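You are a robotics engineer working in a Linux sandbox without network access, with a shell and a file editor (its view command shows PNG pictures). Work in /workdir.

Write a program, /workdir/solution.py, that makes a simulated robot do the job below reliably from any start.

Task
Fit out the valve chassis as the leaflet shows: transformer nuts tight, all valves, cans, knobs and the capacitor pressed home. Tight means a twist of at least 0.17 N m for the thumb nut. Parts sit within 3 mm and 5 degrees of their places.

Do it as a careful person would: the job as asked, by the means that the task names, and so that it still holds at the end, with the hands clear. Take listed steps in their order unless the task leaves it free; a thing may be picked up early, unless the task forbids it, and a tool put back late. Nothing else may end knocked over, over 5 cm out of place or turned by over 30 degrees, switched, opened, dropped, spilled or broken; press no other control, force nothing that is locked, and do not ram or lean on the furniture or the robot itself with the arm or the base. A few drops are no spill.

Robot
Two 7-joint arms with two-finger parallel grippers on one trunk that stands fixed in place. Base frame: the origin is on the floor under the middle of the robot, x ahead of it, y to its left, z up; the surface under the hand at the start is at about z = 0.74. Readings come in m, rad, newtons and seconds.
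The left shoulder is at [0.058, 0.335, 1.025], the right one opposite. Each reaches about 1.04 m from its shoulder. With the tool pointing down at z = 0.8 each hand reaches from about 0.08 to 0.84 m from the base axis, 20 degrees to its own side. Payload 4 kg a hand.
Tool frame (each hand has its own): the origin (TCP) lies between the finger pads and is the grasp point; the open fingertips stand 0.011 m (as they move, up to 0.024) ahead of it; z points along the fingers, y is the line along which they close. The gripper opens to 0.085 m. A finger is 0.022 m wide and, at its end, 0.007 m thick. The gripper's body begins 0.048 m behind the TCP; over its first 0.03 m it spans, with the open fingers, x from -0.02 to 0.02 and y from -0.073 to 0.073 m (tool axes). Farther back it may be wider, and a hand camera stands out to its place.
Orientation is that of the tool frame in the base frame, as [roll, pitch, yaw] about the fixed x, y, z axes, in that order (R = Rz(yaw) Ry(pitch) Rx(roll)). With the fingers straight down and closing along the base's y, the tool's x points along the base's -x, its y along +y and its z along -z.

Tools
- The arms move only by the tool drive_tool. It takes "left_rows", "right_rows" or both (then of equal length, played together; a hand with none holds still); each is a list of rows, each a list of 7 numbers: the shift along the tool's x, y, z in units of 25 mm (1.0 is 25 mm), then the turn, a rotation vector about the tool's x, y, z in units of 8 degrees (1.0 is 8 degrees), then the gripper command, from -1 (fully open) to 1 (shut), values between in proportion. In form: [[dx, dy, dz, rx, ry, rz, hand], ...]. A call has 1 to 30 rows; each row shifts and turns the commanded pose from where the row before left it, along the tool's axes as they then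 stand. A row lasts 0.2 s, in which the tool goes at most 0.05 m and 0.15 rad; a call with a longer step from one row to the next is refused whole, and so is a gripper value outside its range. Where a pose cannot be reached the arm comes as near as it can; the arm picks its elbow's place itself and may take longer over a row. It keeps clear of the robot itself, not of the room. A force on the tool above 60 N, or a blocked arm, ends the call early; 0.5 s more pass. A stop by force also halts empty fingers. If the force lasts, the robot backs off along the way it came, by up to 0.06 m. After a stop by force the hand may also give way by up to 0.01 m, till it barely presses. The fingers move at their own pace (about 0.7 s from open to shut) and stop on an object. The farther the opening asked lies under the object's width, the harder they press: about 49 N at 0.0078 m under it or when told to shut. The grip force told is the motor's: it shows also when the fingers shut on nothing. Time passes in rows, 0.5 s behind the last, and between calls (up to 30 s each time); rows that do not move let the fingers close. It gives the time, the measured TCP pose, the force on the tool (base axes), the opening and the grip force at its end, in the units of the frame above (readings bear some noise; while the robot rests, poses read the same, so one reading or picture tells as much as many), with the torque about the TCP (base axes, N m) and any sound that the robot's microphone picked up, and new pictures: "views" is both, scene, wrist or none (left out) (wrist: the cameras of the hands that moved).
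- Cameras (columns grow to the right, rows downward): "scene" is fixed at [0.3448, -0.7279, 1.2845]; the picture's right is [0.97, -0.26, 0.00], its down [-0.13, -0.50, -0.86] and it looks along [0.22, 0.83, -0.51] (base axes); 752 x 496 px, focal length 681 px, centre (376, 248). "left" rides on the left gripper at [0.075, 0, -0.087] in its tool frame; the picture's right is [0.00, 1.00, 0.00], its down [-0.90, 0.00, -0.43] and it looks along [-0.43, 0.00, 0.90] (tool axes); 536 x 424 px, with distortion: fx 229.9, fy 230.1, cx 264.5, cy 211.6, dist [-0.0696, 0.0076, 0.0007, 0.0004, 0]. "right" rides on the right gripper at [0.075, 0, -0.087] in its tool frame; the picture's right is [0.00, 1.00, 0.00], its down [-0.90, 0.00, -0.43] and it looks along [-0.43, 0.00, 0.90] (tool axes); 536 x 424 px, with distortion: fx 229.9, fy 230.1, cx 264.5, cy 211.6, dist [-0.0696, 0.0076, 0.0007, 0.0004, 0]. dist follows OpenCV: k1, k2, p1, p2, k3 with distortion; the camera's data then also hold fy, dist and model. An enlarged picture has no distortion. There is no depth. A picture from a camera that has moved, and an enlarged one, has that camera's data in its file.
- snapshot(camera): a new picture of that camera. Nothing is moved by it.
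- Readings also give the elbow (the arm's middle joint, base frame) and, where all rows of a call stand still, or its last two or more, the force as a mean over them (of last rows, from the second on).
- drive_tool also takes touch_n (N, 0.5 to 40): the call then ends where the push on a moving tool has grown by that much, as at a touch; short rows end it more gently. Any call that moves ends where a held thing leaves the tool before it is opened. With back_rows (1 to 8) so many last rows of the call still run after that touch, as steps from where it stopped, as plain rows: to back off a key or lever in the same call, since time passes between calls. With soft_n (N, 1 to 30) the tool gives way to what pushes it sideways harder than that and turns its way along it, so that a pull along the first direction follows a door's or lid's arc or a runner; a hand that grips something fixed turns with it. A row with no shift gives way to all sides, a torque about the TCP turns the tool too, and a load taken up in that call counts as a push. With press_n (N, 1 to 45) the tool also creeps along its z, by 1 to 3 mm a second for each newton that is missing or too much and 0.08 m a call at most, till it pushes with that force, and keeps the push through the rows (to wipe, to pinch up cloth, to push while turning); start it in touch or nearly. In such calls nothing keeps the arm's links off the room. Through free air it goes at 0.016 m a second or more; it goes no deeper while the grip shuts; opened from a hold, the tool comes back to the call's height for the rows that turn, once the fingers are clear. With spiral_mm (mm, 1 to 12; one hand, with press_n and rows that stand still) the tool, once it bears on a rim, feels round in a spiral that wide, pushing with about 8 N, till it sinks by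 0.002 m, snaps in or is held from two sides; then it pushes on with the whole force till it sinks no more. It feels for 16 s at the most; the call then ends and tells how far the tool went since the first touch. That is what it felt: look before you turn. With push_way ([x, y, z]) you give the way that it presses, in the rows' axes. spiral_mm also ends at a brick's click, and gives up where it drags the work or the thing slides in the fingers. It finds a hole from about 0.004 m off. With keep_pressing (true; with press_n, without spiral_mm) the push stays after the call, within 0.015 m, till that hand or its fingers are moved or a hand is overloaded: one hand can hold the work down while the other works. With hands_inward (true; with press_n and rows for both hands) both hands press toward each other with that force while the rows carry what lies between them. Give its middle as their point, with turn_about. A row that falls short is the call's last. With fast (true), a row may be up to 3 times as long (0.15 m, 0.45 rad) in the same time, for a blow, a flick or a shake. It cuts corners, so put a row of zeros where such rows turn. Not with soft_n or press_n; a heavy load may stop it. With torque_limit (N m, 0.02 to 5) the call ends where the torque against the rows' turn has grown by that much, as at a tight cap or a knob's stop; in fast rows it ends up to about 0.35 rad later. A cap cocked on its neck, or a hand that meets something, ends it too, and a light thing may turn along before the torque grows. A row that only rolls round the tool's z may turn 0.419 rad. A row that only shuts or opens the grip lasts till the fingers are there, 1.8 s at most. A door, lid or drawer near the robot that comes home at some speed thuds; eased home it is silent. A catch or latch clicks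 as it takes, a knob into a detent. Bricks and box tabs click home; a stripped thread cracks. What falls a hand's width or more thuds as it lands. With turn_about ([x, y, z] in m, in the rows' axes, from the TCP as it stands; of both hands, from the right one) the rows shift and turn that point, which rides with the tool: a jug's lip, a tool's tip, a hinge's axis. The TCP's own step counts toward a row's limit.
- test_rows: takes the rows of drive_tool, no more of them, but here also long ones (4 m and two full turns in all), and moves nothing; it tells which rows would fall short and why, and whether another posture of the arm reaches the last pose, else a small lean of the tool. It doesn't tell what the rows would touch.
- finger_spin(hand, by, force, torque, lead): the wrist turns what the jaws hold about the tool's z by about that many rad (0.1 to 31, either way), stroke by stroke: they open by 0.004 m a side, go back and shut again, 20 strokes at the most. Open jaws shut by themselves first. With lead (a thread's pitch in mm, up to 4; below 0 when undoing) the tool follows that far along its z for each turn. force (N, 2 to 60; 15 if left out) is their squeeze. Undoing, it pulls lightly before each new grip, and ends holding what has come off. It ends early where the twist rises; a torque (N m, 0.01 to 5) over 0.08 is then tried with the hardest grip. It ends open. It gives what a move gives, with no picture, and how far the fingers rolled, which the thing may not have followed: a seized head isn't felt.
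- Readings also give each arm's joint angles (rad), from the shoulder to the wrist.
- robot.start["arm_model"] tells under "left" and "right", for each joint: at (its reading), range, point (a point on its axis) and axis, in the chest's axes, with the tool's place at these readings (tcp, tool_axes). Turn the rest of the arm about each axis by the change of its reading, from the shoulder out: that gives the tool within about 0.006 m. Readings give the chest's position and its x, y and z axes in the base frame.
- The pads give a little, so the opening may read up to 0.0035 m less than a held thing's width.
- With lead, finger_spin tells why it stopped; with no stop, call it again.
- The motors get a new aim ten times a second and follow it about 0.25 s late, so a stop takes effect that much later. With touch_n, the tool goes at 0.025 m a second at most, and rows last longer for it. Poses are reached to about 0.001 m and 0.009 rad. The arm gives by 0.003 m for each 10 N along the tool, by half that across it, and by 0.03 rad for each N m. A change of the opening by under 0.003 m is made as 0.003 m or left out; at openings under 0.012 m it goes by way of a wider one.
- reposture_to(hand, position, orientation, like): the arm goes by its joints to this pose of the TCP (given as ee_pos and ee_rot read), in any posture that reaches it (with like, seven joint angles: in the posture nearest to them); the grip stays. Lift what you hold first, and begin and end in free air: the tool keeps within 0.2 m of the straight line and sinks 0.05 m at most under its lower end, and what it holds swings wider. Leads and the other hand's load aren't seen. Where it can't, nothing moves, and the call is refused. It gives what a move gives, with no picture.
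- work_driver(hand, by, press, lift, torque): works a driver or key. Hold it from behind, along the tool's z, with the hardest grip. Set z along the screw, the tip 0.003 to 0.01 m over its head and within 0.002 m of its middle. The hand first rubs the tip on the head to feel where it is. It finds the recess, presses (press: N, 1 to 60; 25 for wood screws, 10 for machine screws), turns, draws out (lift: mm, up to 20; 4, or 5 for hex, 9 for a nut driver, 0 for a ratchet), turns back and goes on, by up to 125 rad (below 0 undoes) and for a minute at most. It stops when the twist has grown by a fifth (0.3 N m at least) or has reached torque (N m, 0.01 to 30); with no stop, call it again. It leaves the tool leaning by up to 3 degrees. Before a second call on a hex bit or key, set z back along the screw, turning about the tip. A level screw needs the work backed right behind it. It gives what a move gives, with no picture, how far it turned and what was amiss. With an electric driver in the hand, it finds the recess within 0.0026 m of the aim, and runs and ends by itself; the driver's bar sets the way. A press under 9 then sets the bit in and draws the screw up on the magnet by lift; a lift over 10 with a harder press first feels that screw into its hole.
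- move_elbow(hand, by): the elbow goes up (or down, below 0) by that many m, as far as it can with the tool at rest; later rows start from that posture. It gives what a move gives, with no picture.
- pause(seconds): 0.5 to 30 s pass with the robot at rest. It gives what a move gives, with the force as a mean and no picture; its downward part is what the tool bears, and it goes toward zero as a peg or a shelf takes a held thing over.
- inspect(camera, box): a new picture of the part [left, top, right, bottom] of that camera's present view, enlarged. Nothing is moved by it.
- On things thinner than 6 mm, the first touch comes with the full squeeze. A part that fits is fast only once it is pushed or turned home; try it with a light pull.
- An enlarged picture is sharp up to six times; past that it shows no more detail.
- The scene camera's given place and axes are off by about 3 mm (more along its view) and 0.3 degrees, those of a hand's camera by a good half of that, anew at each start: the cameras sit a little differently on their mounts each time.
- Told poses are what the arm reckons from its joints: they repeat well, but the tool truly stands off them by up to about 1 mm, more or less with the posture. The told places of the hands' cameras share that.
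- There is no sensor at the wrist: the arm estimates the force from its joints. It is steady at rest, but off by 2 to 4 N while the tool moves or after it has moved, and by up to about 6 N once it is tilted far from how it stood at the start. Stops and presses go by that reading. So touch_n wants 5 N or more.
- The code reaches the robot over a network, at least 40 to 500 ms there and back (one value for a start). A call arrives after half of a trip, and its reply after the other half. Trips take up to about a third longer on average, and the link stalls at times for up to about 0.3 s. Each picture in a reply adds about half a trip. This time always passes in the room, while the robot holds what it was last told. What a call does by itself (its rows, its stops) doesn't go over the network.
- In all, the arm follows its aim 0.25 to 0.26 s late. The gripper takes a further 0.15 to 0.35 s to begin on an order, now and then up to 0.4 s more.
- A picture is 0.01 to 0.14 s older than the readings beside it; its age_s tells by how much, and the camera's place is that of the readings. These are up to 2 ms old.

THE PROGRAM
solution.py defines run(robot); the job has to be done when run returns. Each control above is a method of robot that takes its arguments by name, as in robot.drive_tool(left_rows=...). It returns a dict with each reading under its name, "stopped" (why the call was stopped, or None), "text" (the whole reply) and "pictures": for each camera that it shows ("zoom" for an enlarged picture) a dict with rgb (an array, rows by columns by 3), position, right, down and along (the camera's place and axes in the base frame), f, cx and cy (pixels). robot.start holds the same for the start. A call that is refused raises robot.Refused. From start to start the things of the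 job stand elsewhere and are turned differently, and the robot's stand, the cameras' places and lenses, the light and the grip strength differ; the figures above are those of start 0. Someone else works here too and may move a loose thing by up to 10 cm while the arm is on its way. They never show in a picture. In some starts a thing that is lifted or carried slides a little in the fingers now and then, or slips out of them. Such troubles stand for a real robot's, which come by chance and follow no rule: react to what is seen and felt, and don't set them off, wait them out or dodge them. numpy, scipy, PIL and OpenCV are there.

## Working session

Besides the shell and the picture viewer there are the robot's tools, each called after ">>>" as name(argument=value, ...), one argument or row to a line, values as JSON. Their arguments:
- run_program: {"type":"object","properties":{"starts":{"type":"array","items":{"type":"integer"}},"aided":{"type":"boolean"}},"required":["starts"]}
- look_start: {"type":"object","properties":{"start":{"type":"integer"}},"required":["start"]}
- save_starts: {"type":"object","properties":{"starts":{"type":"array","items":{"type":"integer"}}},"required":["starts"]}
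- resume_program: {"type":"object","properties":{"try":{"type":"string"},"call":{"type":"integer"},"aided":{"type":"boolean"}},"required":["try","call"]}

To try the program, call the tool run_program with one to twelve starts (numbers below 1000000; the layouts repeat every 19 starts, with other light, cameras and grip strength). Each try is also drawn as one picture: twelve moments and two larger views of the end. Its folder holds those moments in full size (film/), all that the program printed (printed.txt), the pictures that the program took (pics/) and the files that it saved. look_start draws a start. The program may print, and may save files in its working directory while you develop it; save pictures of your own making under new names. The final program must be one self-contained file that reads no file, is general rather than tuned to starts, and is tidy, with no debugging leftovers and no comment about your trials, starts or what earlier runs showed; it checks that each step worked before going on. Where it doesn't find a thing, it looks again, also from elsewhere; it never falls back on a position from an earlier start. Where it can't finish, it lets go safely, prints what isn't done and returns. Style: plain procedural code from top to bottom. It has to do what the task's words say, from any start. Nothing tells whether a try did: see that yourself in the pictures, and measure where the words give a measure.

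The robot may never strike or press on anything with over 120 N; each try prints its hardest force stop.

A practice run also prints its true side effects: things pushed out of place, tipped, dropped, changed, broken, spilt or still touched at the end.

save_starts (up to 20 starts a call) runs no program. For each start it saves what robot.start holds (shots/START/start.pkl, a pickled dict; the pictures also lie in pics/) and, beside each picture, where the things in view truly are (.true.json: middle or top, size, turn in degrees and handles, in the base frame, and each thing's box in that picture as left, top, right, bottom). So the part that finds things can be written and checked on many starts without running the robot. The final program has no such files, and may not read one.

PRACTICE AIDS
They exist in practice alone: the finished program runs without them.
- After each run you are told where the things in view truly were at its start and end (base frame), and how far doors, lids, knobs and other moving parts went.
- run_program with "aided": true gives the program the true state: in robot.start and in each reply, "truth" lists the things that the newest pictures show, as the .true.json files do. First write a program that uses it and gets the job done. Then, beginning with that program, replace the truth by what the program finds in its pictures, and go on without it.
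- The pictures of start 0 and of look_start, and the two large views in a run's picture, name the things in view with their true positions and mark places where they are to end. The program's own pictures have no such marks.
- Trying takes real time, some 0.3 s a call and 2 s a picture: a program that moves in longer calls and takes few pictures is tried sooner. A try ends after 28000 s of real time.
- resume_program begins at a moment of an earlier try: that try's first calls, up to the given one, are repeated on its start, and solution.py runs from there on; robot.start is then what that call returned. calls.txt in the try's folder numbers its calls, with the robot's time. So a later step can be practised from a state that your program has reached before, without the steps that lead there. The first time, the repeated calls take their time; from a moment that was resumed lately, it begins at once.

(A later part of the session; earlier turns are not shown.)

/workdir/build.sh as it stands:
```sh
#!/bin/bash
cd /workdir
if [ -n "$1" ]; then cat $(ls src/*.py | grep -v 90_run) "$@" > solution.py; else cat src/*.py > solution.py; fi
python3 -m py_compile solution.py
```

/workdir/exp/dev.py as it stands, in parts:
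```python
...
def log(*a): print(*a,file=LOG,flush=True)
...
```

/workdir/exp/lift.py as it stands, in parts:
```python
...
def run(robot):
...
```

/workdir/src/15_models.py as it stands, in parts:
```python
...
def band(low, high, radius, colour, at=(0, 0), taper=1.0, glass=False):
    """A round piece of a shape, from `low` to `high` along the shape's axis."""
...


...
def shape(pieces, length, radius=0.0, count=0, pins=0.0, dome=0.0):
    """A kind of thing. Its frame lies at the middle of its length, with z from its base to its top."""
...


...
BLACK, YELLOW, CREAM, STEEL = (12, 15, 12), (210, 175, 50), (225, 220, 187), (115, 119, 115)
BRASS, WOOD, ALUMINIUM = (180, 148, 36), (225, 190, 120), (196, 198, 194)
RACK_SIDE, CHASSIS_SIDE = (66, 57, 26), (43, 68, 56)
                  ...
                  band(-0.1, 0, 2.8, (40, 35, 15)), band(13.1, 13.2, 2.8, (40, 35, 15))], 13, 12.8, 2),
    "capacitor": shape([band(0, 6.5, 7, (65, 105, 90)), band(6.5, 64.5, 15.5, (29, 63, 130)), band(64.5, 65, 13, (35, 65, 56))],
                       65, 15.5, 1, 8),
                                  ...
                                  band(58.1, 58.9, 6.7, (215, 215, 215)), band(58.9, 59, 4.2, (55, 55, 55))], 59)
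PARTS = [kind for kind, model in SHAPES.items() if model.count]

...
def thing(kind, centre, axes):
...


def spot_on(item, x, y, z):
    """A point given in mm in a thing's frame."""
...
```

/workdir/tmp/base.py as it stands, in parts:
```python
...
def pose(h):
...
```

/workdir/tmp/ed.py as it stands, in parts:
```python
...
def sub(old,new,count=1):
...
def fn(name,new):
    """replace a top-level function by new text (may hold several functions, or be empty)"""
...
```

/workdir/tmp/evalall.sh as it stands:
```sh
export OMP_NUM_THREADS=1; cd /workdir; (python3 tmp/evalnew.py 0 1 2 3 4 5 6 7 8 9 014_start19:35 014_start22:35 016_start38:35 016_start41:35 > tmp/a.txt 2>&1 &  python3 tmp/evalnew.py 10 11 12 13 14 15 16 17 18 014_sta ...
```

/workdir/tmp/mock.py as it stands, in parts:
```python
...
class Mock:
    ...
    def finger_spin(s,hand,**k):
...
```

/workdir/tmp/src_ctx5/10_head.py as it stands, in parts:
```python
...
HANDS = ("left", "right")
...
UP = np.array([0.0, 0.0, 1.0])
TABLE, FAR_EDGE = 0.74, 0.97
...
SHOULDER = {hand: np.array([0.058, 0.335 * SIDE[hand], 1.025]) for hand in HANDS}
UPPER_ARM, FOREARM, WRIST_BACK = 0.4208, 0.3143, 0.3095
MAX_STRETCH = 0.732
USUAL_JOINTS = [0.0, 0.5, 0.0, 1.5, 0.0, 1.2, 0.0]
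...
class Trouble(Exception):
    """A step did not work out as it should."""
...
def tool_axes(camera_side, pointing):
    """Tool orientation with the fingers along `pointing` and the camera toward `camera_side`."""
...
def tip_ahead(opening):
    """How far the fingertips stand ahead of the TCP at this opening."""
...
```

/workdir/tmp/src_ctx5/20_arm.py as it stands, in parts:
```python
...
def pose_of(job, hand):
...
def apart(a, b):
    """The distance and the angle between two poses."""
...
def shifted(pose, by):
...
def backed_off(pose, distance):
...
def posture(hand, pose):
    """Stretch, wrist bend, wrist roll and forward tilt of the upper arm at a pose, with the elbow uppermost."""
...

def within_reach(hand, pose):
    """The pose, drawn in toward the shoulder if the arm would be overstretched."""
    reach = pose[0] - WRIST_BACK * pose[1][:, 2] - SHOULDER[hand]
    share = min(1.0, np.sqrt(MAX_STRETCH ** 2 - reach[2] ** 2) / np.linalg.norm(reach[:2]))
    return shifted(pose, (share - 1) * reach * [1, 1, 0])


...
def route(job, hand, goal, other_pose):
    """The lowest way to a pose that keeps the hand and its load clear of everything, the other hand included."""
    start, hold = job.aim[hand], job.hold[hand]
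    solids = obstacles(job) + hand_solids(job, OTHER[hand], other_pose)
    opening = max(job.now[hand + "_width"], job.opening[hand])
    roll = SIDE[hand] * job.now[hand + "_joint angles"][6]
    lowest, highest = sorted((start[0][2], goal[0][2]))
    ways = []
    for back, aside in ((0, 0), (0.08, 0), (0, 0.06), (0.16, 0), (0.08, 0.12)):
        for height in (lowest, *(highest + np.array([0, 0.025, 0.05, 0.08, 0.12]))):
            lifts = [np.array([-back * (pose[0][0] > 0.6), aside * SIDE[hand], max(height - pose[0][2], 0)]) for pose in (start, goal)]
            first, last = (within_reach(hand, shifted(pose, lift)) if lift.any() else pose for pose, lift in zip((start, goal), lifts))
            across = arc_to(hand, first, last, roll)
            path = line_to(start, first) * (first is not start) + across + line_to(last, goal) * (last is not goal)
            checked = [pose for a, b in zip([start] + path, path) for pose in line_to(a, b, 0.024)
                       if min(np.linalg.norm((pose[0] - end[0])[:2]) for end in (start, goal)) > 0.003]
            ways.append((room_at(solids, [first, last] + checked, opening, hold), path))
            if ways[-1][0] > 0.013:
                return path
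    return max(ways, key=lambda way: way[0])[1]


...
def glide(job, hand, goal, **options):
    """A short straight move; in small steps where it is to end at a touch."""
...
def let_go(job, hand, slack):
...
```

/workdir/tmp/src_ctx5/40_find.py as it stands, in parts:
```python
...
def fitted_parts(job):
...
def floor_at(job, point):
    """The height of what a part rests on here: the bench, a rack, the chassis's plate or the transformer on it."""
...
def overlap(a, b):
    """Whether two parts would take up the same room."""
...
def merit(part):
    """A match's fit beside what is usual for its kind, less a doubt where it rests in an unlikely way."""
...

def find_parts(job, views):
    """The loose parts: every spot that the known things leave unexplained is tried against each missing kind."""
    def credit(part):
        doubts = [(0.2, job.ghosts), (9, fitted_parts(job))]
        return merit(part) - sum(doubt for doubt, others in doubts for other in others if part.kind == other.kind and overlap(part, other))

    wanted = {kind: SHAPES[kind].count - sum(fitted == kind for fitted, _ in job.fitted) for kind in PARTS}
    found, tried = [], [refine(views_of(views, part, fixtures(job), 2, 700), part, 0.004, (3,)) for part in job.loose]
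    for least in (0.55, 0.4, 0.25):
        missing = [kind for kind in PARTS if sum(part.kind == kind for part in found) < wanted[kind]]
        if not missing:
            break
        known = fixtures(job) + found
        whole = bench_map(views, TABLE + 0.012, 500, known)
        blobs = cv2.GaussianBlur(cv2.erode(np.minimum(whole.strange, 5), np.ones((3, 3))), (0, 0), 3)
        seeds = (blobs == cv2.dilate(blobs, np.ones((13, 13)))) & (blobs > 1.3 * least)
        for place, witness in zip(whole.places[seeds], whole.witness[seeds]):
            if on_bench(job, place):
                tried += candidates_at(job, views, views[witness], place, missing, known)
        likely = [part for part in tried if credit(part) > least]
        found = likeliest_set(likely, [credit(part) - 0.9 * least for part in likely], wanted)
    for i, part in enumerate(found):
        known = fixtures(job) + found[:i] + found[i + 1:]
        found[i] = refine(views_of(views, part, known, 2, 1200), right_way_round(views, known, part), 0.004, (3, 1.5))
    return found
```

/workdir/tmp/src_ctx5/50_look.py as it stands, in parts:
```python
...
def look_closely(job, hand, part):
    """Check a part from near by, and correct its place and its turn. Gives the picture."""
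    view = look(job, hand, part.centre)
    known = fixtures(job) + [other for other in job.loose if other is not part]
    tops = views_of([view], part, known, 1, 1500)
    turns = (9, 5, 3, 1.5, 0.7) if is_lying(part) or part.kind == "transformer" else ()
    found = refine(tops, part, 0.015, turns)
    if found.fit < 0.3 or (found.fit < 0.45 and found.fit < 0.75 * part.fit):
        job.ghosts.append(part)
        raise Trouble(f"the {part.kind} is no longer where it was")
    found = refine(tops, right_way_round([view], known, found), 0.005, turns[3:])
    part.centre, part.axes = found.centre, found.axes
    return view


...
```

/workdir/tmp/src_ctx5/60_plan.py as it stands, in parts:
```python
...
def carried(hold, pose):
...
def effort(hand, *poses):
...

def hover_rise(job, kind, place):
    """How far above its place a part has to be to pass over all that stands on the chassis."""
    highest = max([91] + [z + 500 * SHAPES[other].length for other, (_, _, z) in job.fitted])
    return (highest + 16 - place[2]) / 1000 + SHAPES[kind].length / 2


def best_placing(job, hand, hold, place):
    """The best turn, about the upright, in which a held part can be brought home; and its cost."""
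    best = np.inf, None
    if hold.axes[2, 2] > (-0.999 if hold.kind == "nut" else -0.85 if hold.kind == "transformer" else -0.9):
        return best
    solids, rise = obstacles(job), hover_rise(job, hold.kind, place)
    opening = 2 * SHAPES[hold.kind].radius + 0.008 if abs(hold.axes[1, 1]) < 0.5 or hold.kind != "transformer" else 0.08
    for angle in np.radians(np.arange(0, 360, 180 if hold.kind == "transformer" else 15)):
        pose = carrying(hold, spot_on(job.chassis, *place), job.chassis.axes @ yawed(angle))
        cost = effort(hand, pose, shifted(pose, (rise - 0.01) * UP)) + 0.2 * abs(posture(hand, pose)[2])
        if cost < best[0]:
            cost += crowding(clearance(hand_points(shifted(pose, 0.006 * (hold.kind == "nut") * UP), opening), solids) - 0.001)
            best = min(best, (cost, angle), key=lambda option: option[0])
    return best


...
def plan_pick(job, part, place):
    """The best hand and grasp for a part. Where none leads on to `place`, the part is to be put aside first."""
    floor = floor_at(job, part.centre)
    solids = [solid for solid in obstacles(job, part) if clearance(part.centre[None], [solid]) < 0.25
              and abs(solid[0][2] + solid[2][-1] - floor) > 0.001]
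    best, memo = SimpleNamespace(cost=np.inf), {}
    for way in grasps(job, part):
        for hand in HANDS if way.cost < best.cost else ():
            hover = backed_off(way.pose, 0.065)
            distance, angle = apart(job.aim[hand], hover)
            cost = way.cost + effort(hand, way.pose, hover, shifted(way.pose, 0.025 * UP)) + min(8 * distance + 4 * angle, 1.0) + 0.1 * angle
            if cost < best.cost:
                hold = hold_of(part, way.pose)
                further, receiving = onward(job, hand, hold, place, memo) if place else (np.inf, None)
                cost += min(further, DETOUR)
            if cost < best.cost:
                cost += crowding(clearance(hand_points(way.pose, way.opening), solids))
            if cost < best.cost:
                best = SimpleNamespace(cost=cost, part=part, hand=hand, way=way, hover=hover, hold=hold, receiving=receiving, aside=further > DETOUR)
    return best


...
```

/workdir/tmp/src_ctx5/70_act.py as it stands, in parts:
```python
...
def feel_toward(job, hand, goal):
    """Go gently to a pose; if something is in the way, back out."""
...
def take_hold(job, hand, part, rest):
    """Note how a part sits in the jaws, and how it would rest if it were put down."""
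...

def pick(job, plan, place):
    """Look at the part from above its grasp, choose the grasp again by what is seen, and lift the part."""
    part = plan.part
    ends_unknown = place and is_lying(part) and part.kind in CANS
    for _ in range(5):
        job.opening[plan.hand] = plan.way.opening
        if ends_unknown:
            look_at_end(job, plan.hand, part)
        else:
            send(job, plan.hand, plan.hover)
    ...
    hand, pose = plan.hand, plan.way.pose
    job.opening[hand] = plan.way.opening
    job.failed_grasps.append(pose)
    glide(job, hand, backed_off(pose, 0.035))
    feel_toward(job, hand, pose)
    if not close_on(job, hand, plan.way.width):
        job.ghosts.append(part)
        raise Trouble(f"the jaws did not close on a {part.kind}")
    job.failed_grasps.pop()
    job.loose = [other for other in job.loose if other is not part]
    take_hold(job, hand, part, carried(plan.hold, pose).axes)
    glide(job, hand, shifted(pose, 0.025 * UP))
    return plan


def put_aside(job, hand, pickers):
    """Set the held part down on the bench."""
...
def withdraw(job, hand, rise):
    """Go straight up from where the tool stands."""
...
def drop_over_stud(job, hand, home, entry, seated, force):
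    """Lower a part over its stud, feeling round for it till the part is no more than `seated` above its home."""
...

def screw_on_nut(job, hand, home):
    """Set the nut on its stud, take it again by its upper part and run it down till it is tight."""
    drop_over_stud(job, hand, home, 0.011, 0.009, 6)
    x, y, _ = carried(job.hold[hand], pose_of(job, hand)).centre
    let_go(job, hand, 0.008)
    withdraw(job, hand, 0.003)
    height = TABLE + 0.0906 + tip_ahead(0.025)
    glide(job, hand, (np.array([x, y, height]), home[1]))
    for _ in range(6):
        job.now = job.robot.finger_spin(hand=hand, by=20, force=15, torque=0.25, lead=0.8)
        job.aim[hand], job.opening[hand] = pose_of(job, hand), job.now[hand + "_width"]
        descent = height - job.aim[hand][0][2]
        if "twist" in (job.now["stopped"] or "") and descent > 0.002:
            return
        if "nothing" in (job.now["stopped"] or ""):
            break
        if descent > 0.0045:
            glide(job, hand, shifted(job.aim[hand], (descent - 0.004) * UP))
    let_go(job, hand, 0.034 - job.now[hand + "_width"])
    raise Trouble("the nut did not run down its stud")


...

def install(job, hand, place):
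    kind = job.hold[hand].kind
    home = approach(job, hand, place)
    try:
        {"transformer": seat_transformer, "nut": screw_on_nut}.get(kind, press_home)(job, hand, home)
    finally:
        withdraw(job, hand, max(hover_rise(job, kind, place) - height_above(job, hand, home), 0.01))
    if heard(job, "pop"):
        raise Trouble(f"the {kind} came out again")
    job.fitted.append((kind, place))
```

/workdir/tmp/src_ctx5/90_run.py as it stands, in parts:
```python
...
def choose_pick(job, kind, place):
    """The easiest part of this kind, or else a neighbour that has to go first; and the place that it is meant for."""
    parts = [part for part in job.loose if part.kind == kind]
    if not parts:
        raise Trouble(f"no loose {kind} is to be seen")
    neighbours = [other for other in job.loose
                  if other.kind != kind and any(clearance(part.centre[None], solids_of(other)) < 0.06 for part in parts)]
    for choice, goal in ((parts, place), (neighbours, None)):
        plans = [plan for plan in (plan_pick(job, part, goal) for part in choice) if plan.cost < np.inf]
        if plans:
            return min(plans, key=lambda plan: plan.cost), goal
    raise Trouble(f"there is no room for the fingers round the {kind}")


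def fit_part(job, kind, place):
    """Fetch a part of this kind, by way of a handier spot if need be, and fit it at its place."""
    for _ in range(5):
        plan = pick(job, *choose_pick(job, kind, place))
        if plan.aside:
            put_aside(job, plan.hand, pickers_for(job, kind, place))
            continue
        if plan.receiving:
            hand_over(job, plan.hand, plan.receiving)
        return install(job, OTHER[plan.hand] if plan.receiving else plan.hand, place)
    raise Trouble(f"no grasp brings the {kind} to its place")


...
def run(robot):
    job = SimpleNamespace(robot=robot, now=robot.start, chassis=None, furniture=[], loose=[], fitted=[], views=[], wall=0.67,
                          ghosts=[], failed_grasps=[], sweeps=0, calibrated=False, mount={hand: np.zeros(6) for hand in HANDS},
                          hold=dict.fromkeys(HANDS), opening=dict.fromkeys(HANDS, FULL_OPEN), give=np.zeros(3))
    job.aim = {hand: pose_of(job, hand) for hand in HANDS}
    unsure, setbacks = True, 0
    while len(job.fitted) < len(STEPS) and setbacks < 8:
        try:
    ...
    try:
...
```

View /workdir/tmp/m.png

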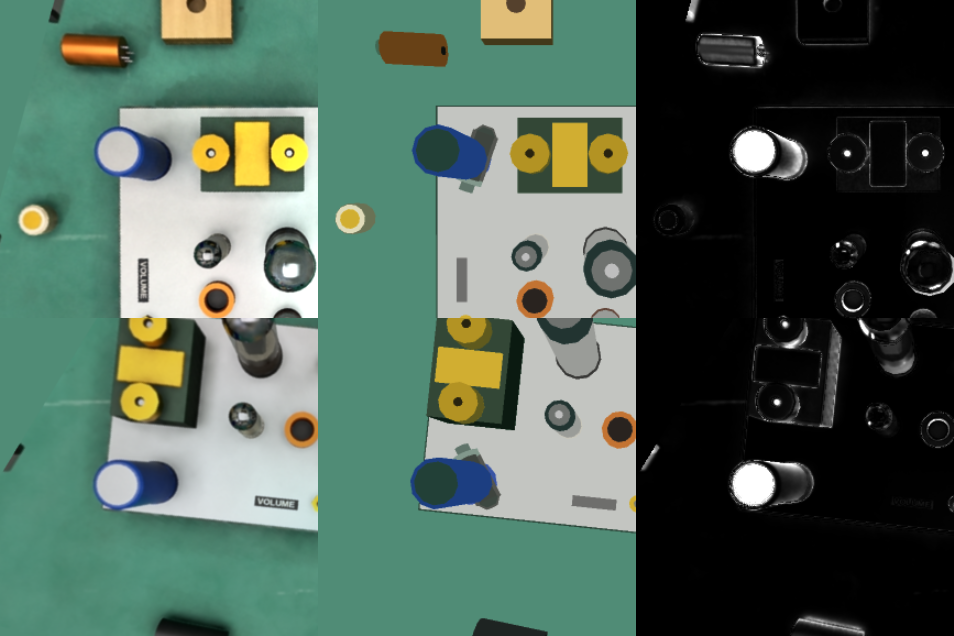

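```bash
cd /workdir; cat > tmp/e1.py <<'E'
exec(open('/workdir/tmp/ed.py').read())
sub('''PARTS = [kind''','''UPRIGHT["capacitor"] = shape([band(6.5, 64.5, 15.5, BLUE), band(64.5, 65, 13, (175, 175, 180))], 65)
PARTS = [kind''')
sub("band(6.5, 64.5, 15.5, (29, 63, 130))","band(6.5, 64.5, 15.5, BLUE)")
sub("BRASS, WOOD, ALUMINIUM = (180, 148, 36), (225, 190, 120), (196, 198, 194)","BRASS, WOOD, ALUMINIUM, BLUE = (180, 148, 36), (225, 190, 120), (196, 198, 194), (29, 63, 130)")
sub('''        doubts = [(0.2, job.ghosts), (9, fitted_parts(job))]
        return merit(part) - sum(doubt for doubt, others in doubts for other in others if part.kind == other.kind and overlap(part, other))
''','''        if any(overlap(part, other) for other in fitted_parts(job)):
            return -1.0
        return merit(part) - 0.15 * times_missed(job, part) - 0.1 * (floor_at(job, part.centre) > TABLE + 0.03)
''')
sub('''def find_parts(job, views):''','''def times_missed(job, part):
    """How often a part of this kind was looked for here in vain."""
    return sum(ghost.kind == part.kind and overlap(part, ghost) for ghost in job.ghosts)


def find_parts(job, views):''')
sub('''    if found.fit < 0.3 or (found.fit < 0.45 and found.fit < 0.75 * part.fit):
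''','''    in_place = np.linalg.norm(found.centre - part.centre) < 0.006
    if found.fit < (0.3 if in_place else 0.45) - 0.08 * times_missed(job, part):
''')
# reach with the heavy transformer
fn('within_reach','''def within_reach(hand, pose, kind=None):
    """The pose, drawn in toward the shoulder if the arm, holding a part of this kind, would be overstretched."""
    reach = pose[0] - WRIST_BACK * pose[1][:, 2] - SHOULDER[hand]
    most = LOADED_STRETCH if kind == "transformer" else MAX_STRETCH
    share = min(1.0, np.sqrt(most ** 2 - reach[2] ** 2) / np.linalg.norm(reach[:2]))
    return shifted(pose, (share - 1) * reach * [1, 1, 0])
''')
sub("MAX_STRETCH = 0.732","MAX_STRETCH, LOADED_STRETCH = 0.732, 0.705")
sub("first, last = (within_reach(hand, shifted(pose, lift)) if lift.any() else pose for pose, lift in zip((start, goal), lifts))",
    "first, last = (within_reach(hand, shifted(pose, lift), hold and hold.kind) if lift.any() else pose\n                           for pose, lift in zip((start, goal), lifts))")
sub('''    job.failed_grasps.pop()
    job.loose = [other for other in job.loose if other is not part]
    take_hold(job, hand, part, carried(plan.hold, pose).axes)
    glide(job, hand, shifted(pose, 0.025 * UP))
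    return plan
''','''    take_hold(job, hand, part, carried(plan.hold, pose).axes)
    lift(job, hand)
    job.failed_grasps.pop()
    job.loose = [other for other in job.loose if other is not part]
    return plan
''')
sub('''def pick(job, plan, place):''','''def lift(job, hand):
    """Raise what the jaws have taken, gently. If it proves to be fast, let go of it."""
    start, kind = job.aim[hand], job.hold[hand].kind
    if glide(job, hand, within_reach(hand, shifted(start, 0.025 * UP), kind), touch_n=20 if kind == "transformer" else 9):
        glide(job, hand, start)
        let_go(job, hand, 0.008)
        glide(job, hand, backed_off(start, 0.05))
        raise Trouble(f"the {kind} does not come up")


def pick(job, plan, place):''')
fn('screw_on_nut','''def set_nut_on(job, hand, home):
    """Set the nut on its stud and run it down."""
    drop_over_stud(job, hand, home, 0.011, 0.009, 6)
    nut = carried(job.hold[hand], pose_of(job, hand))
    let_go(job, hand, 0.008)
    withdraw(job, hand, 0.003)
    job.turned = 0.0
    tighten(job, hand, nut.centre, home[1])


def tighten(job, hand, centre, axes):
    """Take a nut on its stud by its upper part, and turn it till it has run down the thread and is tight."""
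    height = TABLE + 0.0906 + tip_ahead(0.025)
    feel_toward(job, hand, (np.array([*centre[:2], height]), axes))
    for _ in range(6):
        job.now = job.robot.finger_spin(hand=hand, by=20, force=15, torque=0.25, lead=0.8)
        job.aim[hand], job.opening[hand] = pose_of(job, hand), job.now[hand + "_width"]
        job.turned += job.now["fingers rolled"]
        stop = job.now["stopped"] or ""
        if "nothing" in stop:
            break
        if "twist" in stop and job.turned > 15:
            return
        if "twist" in stop:
            job.now = job.robot.finger_spin(hand=hand, by=-3, force=30)
            job.aim[hand] = pose_of(job, hand)
        elif job.aim[hand][0][2] < height - 0.0045:
            glide(job, hand, shifted(job.aim[hand], (height - 0.004 - job.aim[hand][0][2]) * UP))
    let_go(job, hand, 0.034 - job.now[hand + "_width"])
    raise Trouble("the nut did not run down its stud")
''')
E
python3 tmp/e1.py; cat tmp/mock.py | head -120
```

```text
import sys,copy,traceback
exec(open('/workdir/tmp/dev.py').read())
from scipy.spatial import cKDTree
class Mock:
    class Refused(Exception): pass
    def __init__(s,i):
        s.w=load(f'/workdir/data/world{i}.pkl');s.items=s.w.loose;s.t=0;s.cpu=time.process_time();s.cput=0;s.calls=0;s.warn=[];s.done=[]
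        TI=load('/workdir/tmp/truthitems.pkl')[i]
        extra=[p for p in s.items if p.kind=='nut']+[max((p for p in s.items if p.kind=='knob'),key=lambda p:min(np.linalg.norm(p.centre-q.centre) for q in TI if q.kind=='knob'))]
        s.items=[thing(q.kind,q.centre,q.axes) for q in TI[1:]]+extra
        for p in s.items:
            if is_lying(p): p.axes=tool_axes(UP,p.axes[:,2]*[1,1,0]);p.centre[2]=TABLE+SHAPES[p.kind].radius
            else: p.axes=tool_axes(p.axes[:,0],UP*np.sign(p.axes[2,2]))
        R=tool_axes(heading(np.pi),-UP)
        R=Rotation.from_euler('xyz',[-3.141,0,-3.14]).as_matrix()
        s.pose={'left':(np.array([.469,.274,1.043]),R),'right':(np.array([.43,-.16,1.075]),R)}
        s.width=dict.fromkeys(HANDS,.085);s.held=dict.fromkeys(HANDS);s.start=s.reply()
    def reply(s,stopped=None,**k):
        r=dict(time_s=s.t,stopped=stopped,text='',**k)
        for h in HANDS:
            r[h+'_ee_pos']=s.pose[h][0].tolist();r[h+'_ee_rot']=Rotation.from_matrix(s.pose[h][1]).as_euler('xyz').tolist();r[h+'_width']=s.width[h]
            r[h+'_joint angles']=[0]*6+[SIDE[h]*posture(h,s.pose[h])[2]];r[h+'_elbow']=[0,0,1.4];r[h+'_force']=[0,0,0];r[h+'_grip_force']=55
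        s.cpu=time.process_time();return r
    def enter(s):
        d=time.process_time()-s.cpu;s.cput+=d;s.t+=d+.3;s.calls+=1
    def say(s,m):
        fn=[f.name for f in traceback.extract_stack() if 'src/' in f.filename and f.name not in('run','drive','glide','send','fit_part')]
        s.warn.append(f"[{len(s.done)}] {'>'.join(fn)}: {m}")
    def solids(s,skip=()):
        return [(np.array([0.6,s.w.wall+.5,1.]),np.eye(3),np.array([1,.5,1.]))]+[x for it in [s.w.chassis]+s.w.furniture+s.items if not any(it is k for k in skip) for x in solids_of(it)]
    def drive_tool(s,left_rows=None,right_rows=None,views=None,touch_n=None,press_n=None,**k):
        s.enter();rows={h:r for h,r in zip(HANDS,(left_rows,right_rows)) if r};n=len(next(iter(rows.values())));assert n<=30
        stopped=None;heard='';worst={}
        def note(k,v,lim):
            if v<lim: worst[k]=min(worst.get(k,9),round(v,4))
        for i in range(n):
            s.t+=.2
            for h,R in rows.items():
                r=np.array(R[i]);d=r[:3]*.025;a=r[3:6]*np.radians(8)
                if np.linalg.norm(d)>.05 or np.linalg.norm(a)>.15: raise s.Refused(f'long step {np.linalg.norm(d)} {np.linalg.norm(a)}')
                p,Q=s.pose[h];old=posture(h,s.pose[h]);s.pose[h]=(p+Q@d,Q@turn(a));st,be,ro,ti=posture(h,s.pose[h])
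                note(h+' stretch',.735-st,0);note(h+' near',st-.25,0);note(h+' roll',3.0-abs(ro),0);note(h+' bend',2.05-be,0);note(h+' rolljump',1-abs(ro-old[2]),0)
                w=(1-r[6])/2*.085;it=s.held[h]
                if it and w>it[2]-.001:
                    s.held[h]=None
                    if s.held[OTHER[h]] is None and getattr(it[0],'home',0): s.done.append(it[0])
                if not s.held[h]:
                    if w<s.width[h]-.003 and w<.005:
                        tip=s.pose[h][0]+s.pose[h][1][:,2]*.018
                        c=min(s.items,key=lambda q:clearance(tip[None],solids_of(q)))
                        if clearance(tip[None],solids_of(c))<.006:
                            y=s.pose[h][1][:,1]@c.axes;M=SHAPES[c.kind]
                            w=(.052 if abs(y[0])>.7 else .072) if c.kind=='transformer' else M.length if abs(y[2])>.7 else 2*M.radius
                            s.held[h]=(c,thing(c.kind,(c.centre-s.pose[h][0])@s.pose[h][1],s.pose[h][1].T@c.axes),w);w-=.001
                    s.width[h]=w
                it=s.held[h]
                if it:
                    c=carried(it[1],s.pose[h]);M=SHAPES[c.kind]
                    if touch_n or press_n:
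                        loc=(c.centre-s.w.chassis.centre)@s.w.chassis.axes*1000
                        pl=[p for k_,p in STEPS if k_==c.kind and np.hypot(*(loc[:2]-p[:2]))<3]
                        if pl and c.axes[2,2]>.99:
                            z=TABLE+pl[0][2]/1000+(0 if press_n else {'transformer':0,'nut':.006}.get(c.kind,.005))
                            if c.centre[2]<z or press_n: s.pose[h]=shifted(s.pose[h],UP*(z-c.centre[2]));stopped='touch';heard='snap'*bool(press_n);it[0].home=1
                        low=c.centre[2]-(M.radius if is_lying(c) else M.length/2)
                        if low<TABLE-.0005: s.pose[h]=shifted(s.pose[h],UP*(TABLE-low));stopped='touch'
                    c=carried(it[1],s.pose[h]);it[0].centre,it[0].axes=c.centre,c.axes
            pts={}
            for h in HANDS:
                near=[x[0] for x in s.held.values() if x];pts[h]=hand_points(s.pose[h],s.width[h])
                if h in rows:
                    tight=touch_n or press_n or n<5
                    so=[x for x in s.solids(near) if np.linalg.norm(x[0]-s.pose[h][0])<.3 or len(x[2])==3]
                    note(h+' hand',min(clearance(pts[h],so),pts[h][:,2].min()-TABLE),-.0012 if tight else 0.001)
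                    if s.held[h] and not tight: note(h+' load',clearance(hand_points(s.pose[h],s.width[h],s.held[h][1])[len(pts[h]):],so),.004)
            if np.linalg.norm(s.pose['left'][0]-s.pose['right'][0])<.5: note('hands',cKDTree(pts['left']).query(pts['right'])[0].min(),.003 if n<5 or touch_n else .012)
            if stopped: break
        s.t+=.5+.8*(n==1)
        if worst: s.say(worst)
        return s.reply(stopped,**({'heard':heard} if heard else {}))
    def finger_spin(s,hand,**k):
        s.enter();c=s.done[-1];c.centre=c.centre-.006*UP;s.pose[hand]=shifted(s.pose[hand],-.0048*UP)
        return s.reply('the twist at the wrist rose to the torque asked for')
    def move_elbow(s,**k): s.enter();return s.reply()
    def inspect(s,camera,box):
        s.enter();p,Q=s.pose[camera];z=536/(box[2]-box[0]);A=Rotation.from_matrix(Q@CAMERA_AXES).as_matrix()
        v=SimpleNamespace(position=p+Q@CAMERA_AT,axes=A,focal=230*z,centre=(np.array([264.5,211.6])-box[:2])*z,image=np.empty((424,536)))
        its=[it for it in [s.w.chassis]+s.w.furniture+s.items if ((it.centre+SHAPES[it.kind].points.reshape(-1,3)@it.axes.T-v.position)@A[:,2]).min()>.02]
        F=render(v,its);rgb=unfeat(F);pl=back_project(v,np.dstack(np.meshgrid(np.arange(536),np.arange(424))),TABLE);rgb[(pl[...,1]>s.w.wall)&(F[...,3]<.5)]=(120,140,180)
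        s.reply();return dict(text='',stopped=None,pictures={'zoom':dict(rgb=rgb,position=v.position,right=A[:,0],down=A[:,1],along=A[:,2],f=v.focal,cx=v.centre[0]+.5,cy=v.centre[1]+.5)})
FAST='-p' not in sys.argv
if FAST:
    def survey(job):
        for h in HANDS: job.hold[h],job.opening[h]=None,.06
        m=job.robot;job.chassis=copy.deepcopy(m.w.chassis);job.furniture=m.w.furniture;job.wall=m.w.wall
        if '-s' in sys.argv: sweep(job);calibration_views(job)
        job.loose=[thing(p.kind,p.centre,p.axes) for p in m.items if not any(p is d for d in m.done)]
    def look_closely(job,hand,part):
        q=min(job.robot.items,key=lambda q:np.linalg.norm(q.centre-part.centre));part.centre=q.centre.copy();part.axes=q.axes.copy() if q.axes[:,2]@part.axes[:,2]>0 else flipped(q).axes
        if strain(hand,job.aim[hand])>1.001: job.robot.say('strained look')
        return q
    def base_shows(q,can):
        ok=q.axes[:,2]@can.axes[:,2]>0
        if not ok: can.centre=can.centre-can.axes[:,2]*.0065*(SHAPES[can.kind].pins>0)
        return ok
    def fit_chassis(*a,**k): return 20
    def look(*a,**k): pass
_pick=pick
def pick(job,plan,place):
    p=_pick(job,plan,place);job.robot.log.append(f"{p.part.kind[:3]}{p.hand[0].upper()}{'h' if p.receiving else ''}{'A' if p.aside else ''}{p.cost:.0f}");return p
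for i in [int(a) for a in sys.argv[1:] if a[0]!='-']:
    m=Mock(i);m.log=[]
    try: run(m)
    except Exception: traceback.print_exc(limit=-3)
    print(i,'done',len(m.done),'t',round(m.t),'cpu',round(m.cput),'calls',m.calls,' '.join(m.log));[print('   ',w) for w in m.warn[:4]];sys.stdout.flush()
```

```bash
cd /workdir; cat > tmp/e1.py <<'E'
exec(open('/workdir/tmp/ed.py').read())
fn('lift','''def lift(job, hand, part):
    """Raise the part in the jaws, gently. Tells whether it came up; if it proves to be fast, the jaws let go of it."""
    start = job.aim[hand]
    if glide(job, hand, within_reach(hand, shifted(start, 0.025 * UP), part.kind), touch_n=20 if part.kind == "transformer" else 9):
        glide(job, hand, start)
        let_go(job, hand, 0.008)
        return False
    job.failed_grasps.pop()
    return True
''')
sub('''    take_hold(job, hand, part, carried(plan.hold, pose).axes)
    lift(job, hand)
    job.failed_grasps.pop()
    job.loose = [other for other in job.loose if other is not part]
    return plan
''','''    job.loose = [other for other in job.loose if other is not part]
    take_hold(job, hand, part, carried(plan.hold, pose).axes)
    return plan
''')
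sub("choose the grasp again by what is seen, and lift the part.","choose the grasp again by what is seen, and take the part.")
sub('''def install(job, hand, place):''','''def finish_in_place(job, hand, part, kind, place):
    """A part that is fast at its place has gone home already; a nut has caught its thread and is tightened."""
    try:
        if part.kind != kind or np.linalg.norm(part.centre - spot_on(job.chassis, *place)) > 0.008:
            raise Trouble(f"the {part.kind} does not come up")
        if kind == "nut":
            tighten(job, hand, part.centre, tool_axes(job.aim[hand][1][:, 0], -UP))
    finally:
        withdraw(job, hand, 0.06)
    job.fitted.append((kind, place))


def install(job, hand, place):''')
sub('"nut": screw_on_nut}','"nut": set_nut_on}')
sub('''        if plan.aside:
            put_aside(''','''        if not lift(job, plan.hand, plan.part):
            return finish_in_place(job, plan.hand, plan.part, kind, place)
        if plan.aside:
            put_aside(''')
sub('''    for choice, goal in ((parts, place), (neighbours, None)):''','''    on_chassis = [part for part in parts if floor_at(job, part.centre) > TABLE + 0.03]
    for choice, goal in ((on_chassis, place), (parts, place), (neighbours, None)):''')
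sub("give=np.zeros(3))","give=np.zeros(3), turned=0.0)")
sub('''def hover_rise(''','''def overreach(hand, pose, kind):
    """A cost for holding a part so far out that the arm would sag under it."""
    return 150 * apart(pose, within_reach(hand, pose, kind))[0]


def hover_rise(''')
sub('''        cost = effort(hand, pose, shifted(pose, (rise - 0.01) * UP)) + 0.2 * abs(posture(hand, pose)[2])
''','''        above = shifted(pose, (rise - 0.01) * UP)
        cost = effort(hand, pose, above) + overreach(hand, above, hold.kind) + 0.2 * abs(posture(hand, pose)[2])
''')
sub('''            hover = backed_off(way.pose, 0.065)
''','''            hover, lifted = backed_off(way.pose, 0.065), shifted(way.pose, 0.025 * UP)
''')
sub('''            cost = way.cost + effort(hand, way.pose, hover, shifted(way.pose, 0.025 * UP)) + min(8 * distance + 4 * angle, 1.0) + 0.1 * angle
''','''            cost = way.cost + effort(hand, way.pose, hover, lifted) + overreach(hand, lifted, part.kind)
            cost += min(8 * distance + 4 * angle, 1.0) + 0.1 * angle
''')
E
python3 tmp/e1.py
sed -i "s/return s.reply('the twist at the wrist rose to the torque asked for')/return s.reply('the twist at the wrist rose to the torque asked for',**{'fingers rolled':37})/" tmp/mock.py
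sed -i "s/^                    if touch_n or press_n:/                    if (touch_n or press_n) and (press_n or (Q@d)[2]<0):/" tmp/mock.py
cat > tmp/t4.py <<'E'
import sys
sys.argv=['x']
exec(open('/workdir/tmp/mock.py').read())
STEPS=STEPS[:1]
_a=approach
def approach(job,hand,place):
    h=_a(job,hand,place);job.robot.log.append(f"place {posture(hand,shifted(h,.058*UP))[0]:.3f}");return h
_l=lift
def lift(job,hand,part):
    job.robot.log.append(f"pick {posture(hand,shifted(job.aim[hand],.025*UP))[0]:.3f} pitch {np.degrees(np.arccos(-job.aim[hand][1][2,2])):.0f}");return _l(job,hand,part)
for i in range(19):
    m=Mock(i);m.log=[];run(m);print(i,len(m.done),' '.join(m.log),m.warn[:1])
E
python3 tmp/t4.py
```

```text
0 1 traL2 pick 0.497 pitch 15 place 0.425 []
1 1 traL3 pick 0.639 pitch 15 place 0.434 []
2 1 traL1 pick 0.630 pitch 0 place 0.593 []
3 1 traL2 pick 0.655 pitch 0 place 0.707 []
4 1 traL2 pick 0.650 pitch 15 place 0.594 []
5 1 traL2 pick 0.658 pitch 15 place 0.566 []
6 1 traL5 pick 0.628 pitch 30 place 0.397 []
7 1 traL3 pick 0.692 pitch 30 place 0.452 []
8 1 traL1 pick 0.667 pitch 0 place 0.620 []
9 1 traL2 pick 0.675 pitch 15 place 0.659 []
10 1 traL1 pick 0.642 pitch 0 place 0.453 []
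11 1 traL3 pick 0.700 pitch 15 place 0.547 []
12 1 traL2 pick 0.655 pitch 15 place 0.650 []
13 1 traL1 pick 0.663 pitch 0 place 0.621 []
14 1 traL2 pick 0.466 pitch 15 place 0.451 []
15 1 traL1 pick 0.677 pitch 0 place 0.595 []
16 1 traL3 pick 0.686 pitch 15 place 0.413 []
17 1 traL10 pick 0.728 pitch 15 place 0.560 []
18 1 traL1 pick 0.640 pitch 0 place 0.528 []
```

```bash
cd /workdir; cat > exp/lift.py <<'E'
np.set_printoptions(suppress=True,linewidth=250,precision=4,legacy='1.25')
def run(robot):
    job=SimpleNamespace(robot=robot,now=robot.start,hold=dict.fromkeys(HANDS),opening={'left':0.0,'right':0.06},failed_grasps=[1])
    job.aim={h:pose_of(job,h) for h in HANDS}
    p=job.aim['left'];print(p[0],within_reach('left',shifted(p,.025*UP),'transformer')[0])
    print(lift(job,'left',thing('transformer',[0,0,0],np.eye(3))),job.now['left_ee_pos'],job.now['left_force'],job.now['stopped'])
    print(glide(job,'left',within_reach('left',shifted(job.aim['left'],.08*UP),'transformer')),job.now['left_ee_pos'])
E
./build.sh exp/lift.py; (bash tmp/evalall.sh > tmp/evalall.txt 2>&1 &) 
```

```text
(no output)
```

>>> resume_program(
  try="017_start55",
  call=40,
)

```text
start 55: the program ran to its end; ended at 92 s after 2 calls; force stops 0; side effects: vc transformer is still touched; picture: runs/019_start55/film.png
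truly, at the start (base frame, m): valve chassis middle [0.533, 0.15, 0.785], turned 179.0 degrees; mains transformer middle [0.856, 0.422, 0.758], turned -12.0 degrees; small valve middle [0.541, -0.247, 0.749], turned -14.0 degrees; small valve middle [0.749, -0.049, 0.749], turned 168.0 degrees; small valve middle [0.73, 0.023, 0.749], turned -48.0 degrees; tall valve middle [0.641, -0.023, 0.751], turned -22.0 degrees; tall valve middle [0.682, 0.041, 0.751], turned 124.0 degrees; tall valve middle [0.746, -0.159, 0.751], turned -88.0 degrees; large valve middle [0.477, -0.381, 0.755], turned -76.0 degrees; copper coil can middle [0.638, 0.296, 0.753], turned 44.0 degrees; copper coil can middle [0.732, 0.3, 0.753], turned 131.0 degrees; smoothing capacitor middle [0.614, 0.566, 0.755], turned 4.0 degrees; screening can middle [0.513, -0.008, 0.753], turned -26.0 degrees; screening can middle [0.419, -0.054, 0.753], turned 43.0 degrees; screening can middle [0.894, -0.235, 0.753], turned 158.0 degrees; control knob middle [0.427, 0.364, 0.749], turned 162.0 degrees
truly, at the end (base frame, m): valve chassis middle [0.533, 0.15, 0.785], turned 179.0 degrees; mains transformer middle [0.822, 0.417, 0.875], turned -13.0 degrees; small valve middle [0.541, -0.247, 0.749], turned -14.0 degrees; small valve middle [0.749, -0.049, 0.749], turned 168.0 degrees; small valve middle [0.73, 0.023, 0.749], turned -48.0 degrees; tall valve middle [0.641, -0.023, 0.751], turned -22.0 degrees; tall valve middle [0.682, 0.041, 0.751], turned 124.0 degrees; tall valve middle [0.746, -0.159, 0.751], turned -88.0 degrees; large valve middle [0.477, -0.381, 0.755], turned -76.0 degrees; copper coil can middle [0.638, 0.296, 0.753], turned 44.0 degrees; copper coil can middle [0.732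, 0.3, 0.753], turned 131.0 degrees; screening can middle [0.513, -0.008, 0.753], turned -26.0 degrees; screening can middle [0.419, -0.054, 0.753], turned 43.0 degrees; screening can middle [0.894, -0.235, 0.753], turned 158.0 degrees; control knob middle [0.427, 0.364, 0.749], turned 162.0 degrees; thumb nut middle [0.751, 0.469, 0.747], turned -36.0 degrees
[0.8537 0.4216 0.7617] [0.829  0.418  0.7867]
True [0.8293, 0.4173, 0.7878] [1.8, -0.9, -6.6] None
None [0.8198, 0.4173, 0.8726]
```

```bash
cd /workdir; sleep 200; cut -c1-150 tmp/evalall.txt | tail -32; cat tmp/evalall.sh; cat tmp/mockrun.sh; cat exp/cfg.json
```

```text
export OMP_NUM_THREADS=1; cd /workdir; (python3 tmp/evalnew.py 0 1 2 3 4 5 6 7 8 9 014_start19:35 014_start22:35 016_start38:35 016_start41:35 > tmp/a.txt 2>&1 &  python3 tmp/evalnew.py 10 11 12 13 14 15 16 17 18 014_start29:35 014_start36:35 016_start43:35 016_start44:35 > tmp/b.txt 2>&1; wait); cat tmp/a.txt tmp/b.txt | cut -c1-330
# run the built solution.py (with harness) on the mock, full perception
mkdir -p /tmp/mk_start$1; cd /tmp/mk_start$1; rm -f *; OMP_NUM_THREADS=1 python3 - <<PY
import sys,runpy;sys.argv=['x','-p']
exec(open('/workdir/tmp/mock.py').read())
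m=Mock($1%19);runpy.run_path('/workdir/solution.py')['run'](m);print($1,'done',len(m.done),'t',round(m.t),'cpu',round(m.cput))
PY
grep -E "TROUBLE|END" log.txt | head
{"all":{}}
```

```bash
cd /workdir; sleep 60; cut -c1-170 tmp/evalall.txt | tail -32; ./build.sh src/90_run.py exp/dev.py; bash tmp/mockrun.sh 60
```

```text
Setback: the coil can does not find its socket.
60 done 18 t 1028 cpu 160
!!! TROUBLE the coil can does not find its socket
END real 181
```

```bash
cd /workdir; sleep 45; cut -c1-170 tmp/evalall.txt | tail -32; pgrep -f evalnew; grep -B14 TROUBLE /tmp/mk_start60/log.txt | cut -c1-150 | head -5;  grep -E "STEP 1[45]|picked|home \[" /tmp/mk_start60/log.txt | tail -12 | cut -c1-170
```

```text
0 t31 N18  r0.6 r0.6 rev  
1 t31 N18  r0.3 r1.4 rev  
2 t32 N18  r0.2 r0.2 rev  
3 t34 N18  r0.2 r0.9 rev  
4 t32 N18  r0.2 r0.6 rev  
5 t28 N18  r1.1 r1.7 rev  
6 t26 N18  r0.6 r0.5 rev  
7 t26 N18  r0.5 r1.4 rev  
8 t34 N18  r0.4 r0.8 rev  
9 t28 N18  r0.4 r0.4 rev  
014_start19:35 t34 N18  r0.8 r0.5 rev  
014_start22:35 t33 N18  r1.5 r0.5 rev  
016_start38:35 t35 N18  r0.6 r0.7 rev  
016_start41:35 t36 N18  r1.4 r0.4 rev  
10 t28 N18  r0.1 r0.2 rev  
11 t28 N18  r0.3 r0.2 rev  
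12 t28 N18  r1.0 r0.9 rev  
13 t28 N18  r0.5 r0.5 rev  
14 t32 N18  r0.5 r2.3 rev  
15 t31 N18  r0.6 r0.2 rev  | small valve [ 0.68 -0.14  0.75] -> small valve d4 a6 f0.48 
16 t26 N18  r0.4 r1.1 rev  
17 t27 N18  r0.0 r0.3 rev  | large valve [ 0.48 -0.38  0.76] -> large valve d7 a4 f0.63 
18 t31 N18  r0.6 r1.0 rev  
014_start29:35 t34 N18  r0.7 r1.0 rev  
014_start36:35 t30 N18  r0.8 r0.5 rev  
016_start43:35 t35 N18  r0.6 r1.2 rev  
016_start44:35 t34 N18  r1.3 r0.9 rev  
381 855.2 press_home>lower drive 7 {'touch_n': 6} R [ 0.6279 -0.0812  0.8295] F[0, 0, 0] w0.024999999999999998 g55  
382 857.0 press_home>press>push drive 5 {'press_n': 36.300000000000004} R [ 0.6279 -0.0812  0.8295] F[0, 0, 0] w0.024999999999999998 g55  
383 858.2 press_home>withdraw drive 2  R [ 0.6279 -0.0812  0.8395] F[0, 0, 0] w0.024999999999999998 g55  
384 860.0 press_home>lower drive 1  R [ 0.6236 -0.08    0.86  ] F[0, 0, 0] w0.024999999999999998 g55  
385 862.2 press_home>lower drive 7 {'touch_n': 6} R [ 0.6236 -0.08    0.8295] F[0, 0, 0] w0.024999999999999998 g55  
  picked left cost 4.7 way 0.0 aside False hold coil can [ 0.013  -0.      0.0125] ax[ 1. -0.  0.] fit -1.00 recv coil can [-0.     0.     0.034] ax[ 0.  0. -1.] fit -1.0
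  home [ 0.6472 -0.0034  0.8495] chassis [ 0.6491 -0.004   0.74  ] -105.48
=== STEP 15 coil can call 350 real 143
  picked left cost 2.7 way 1.5 aside False hold coil can [ 0.013  -0.      0.0182] ax[ 1.  0. -0.] fit -1.00 recv coil can [-0.     0.     0.026] ax[ 0.  0. -1.] fit -1.0
  home [ 0.6258 -0.0806  0.8415] chassis [ 0.6491 -0.004   0.74  ] -105.5
=== STEP 15 coil can call 426 real 174
  picked left cost 2.9 way 1.8 aside False hold coil can [-0.0177  0.      0.0197] ax[-0.71  0.    0.71] fit -1.00 recv coil can [-0.     0.     0.026] ax[ 0.  0. -1.] fi
  home [ 0.6257 -0.0806  0.8415] chassis [ 0.6491 -0.004   0.74  ] -105.51
  picked right cost 0.8 way 0.6 aside False hold knob [-0.0014 -0.      0.0194] ax[ 0.26  0.   -0.97] fit -1.00 recv None
  home [ 0.5851 -0.0081  0.8181] chassis [ 0.6491 -0.0041  0.74  ] -105.52
  picked left cost 1.4 way 0.6 aside False hold knob [-0.0014  0.      0.0194] ax[ 0.26  0.   -0.97] fit -1.00 recv None
  home [ 0.5648 -0.0825  0.8181] chassis [ 0.6491 -0.004   0.74  ] -105.53
```

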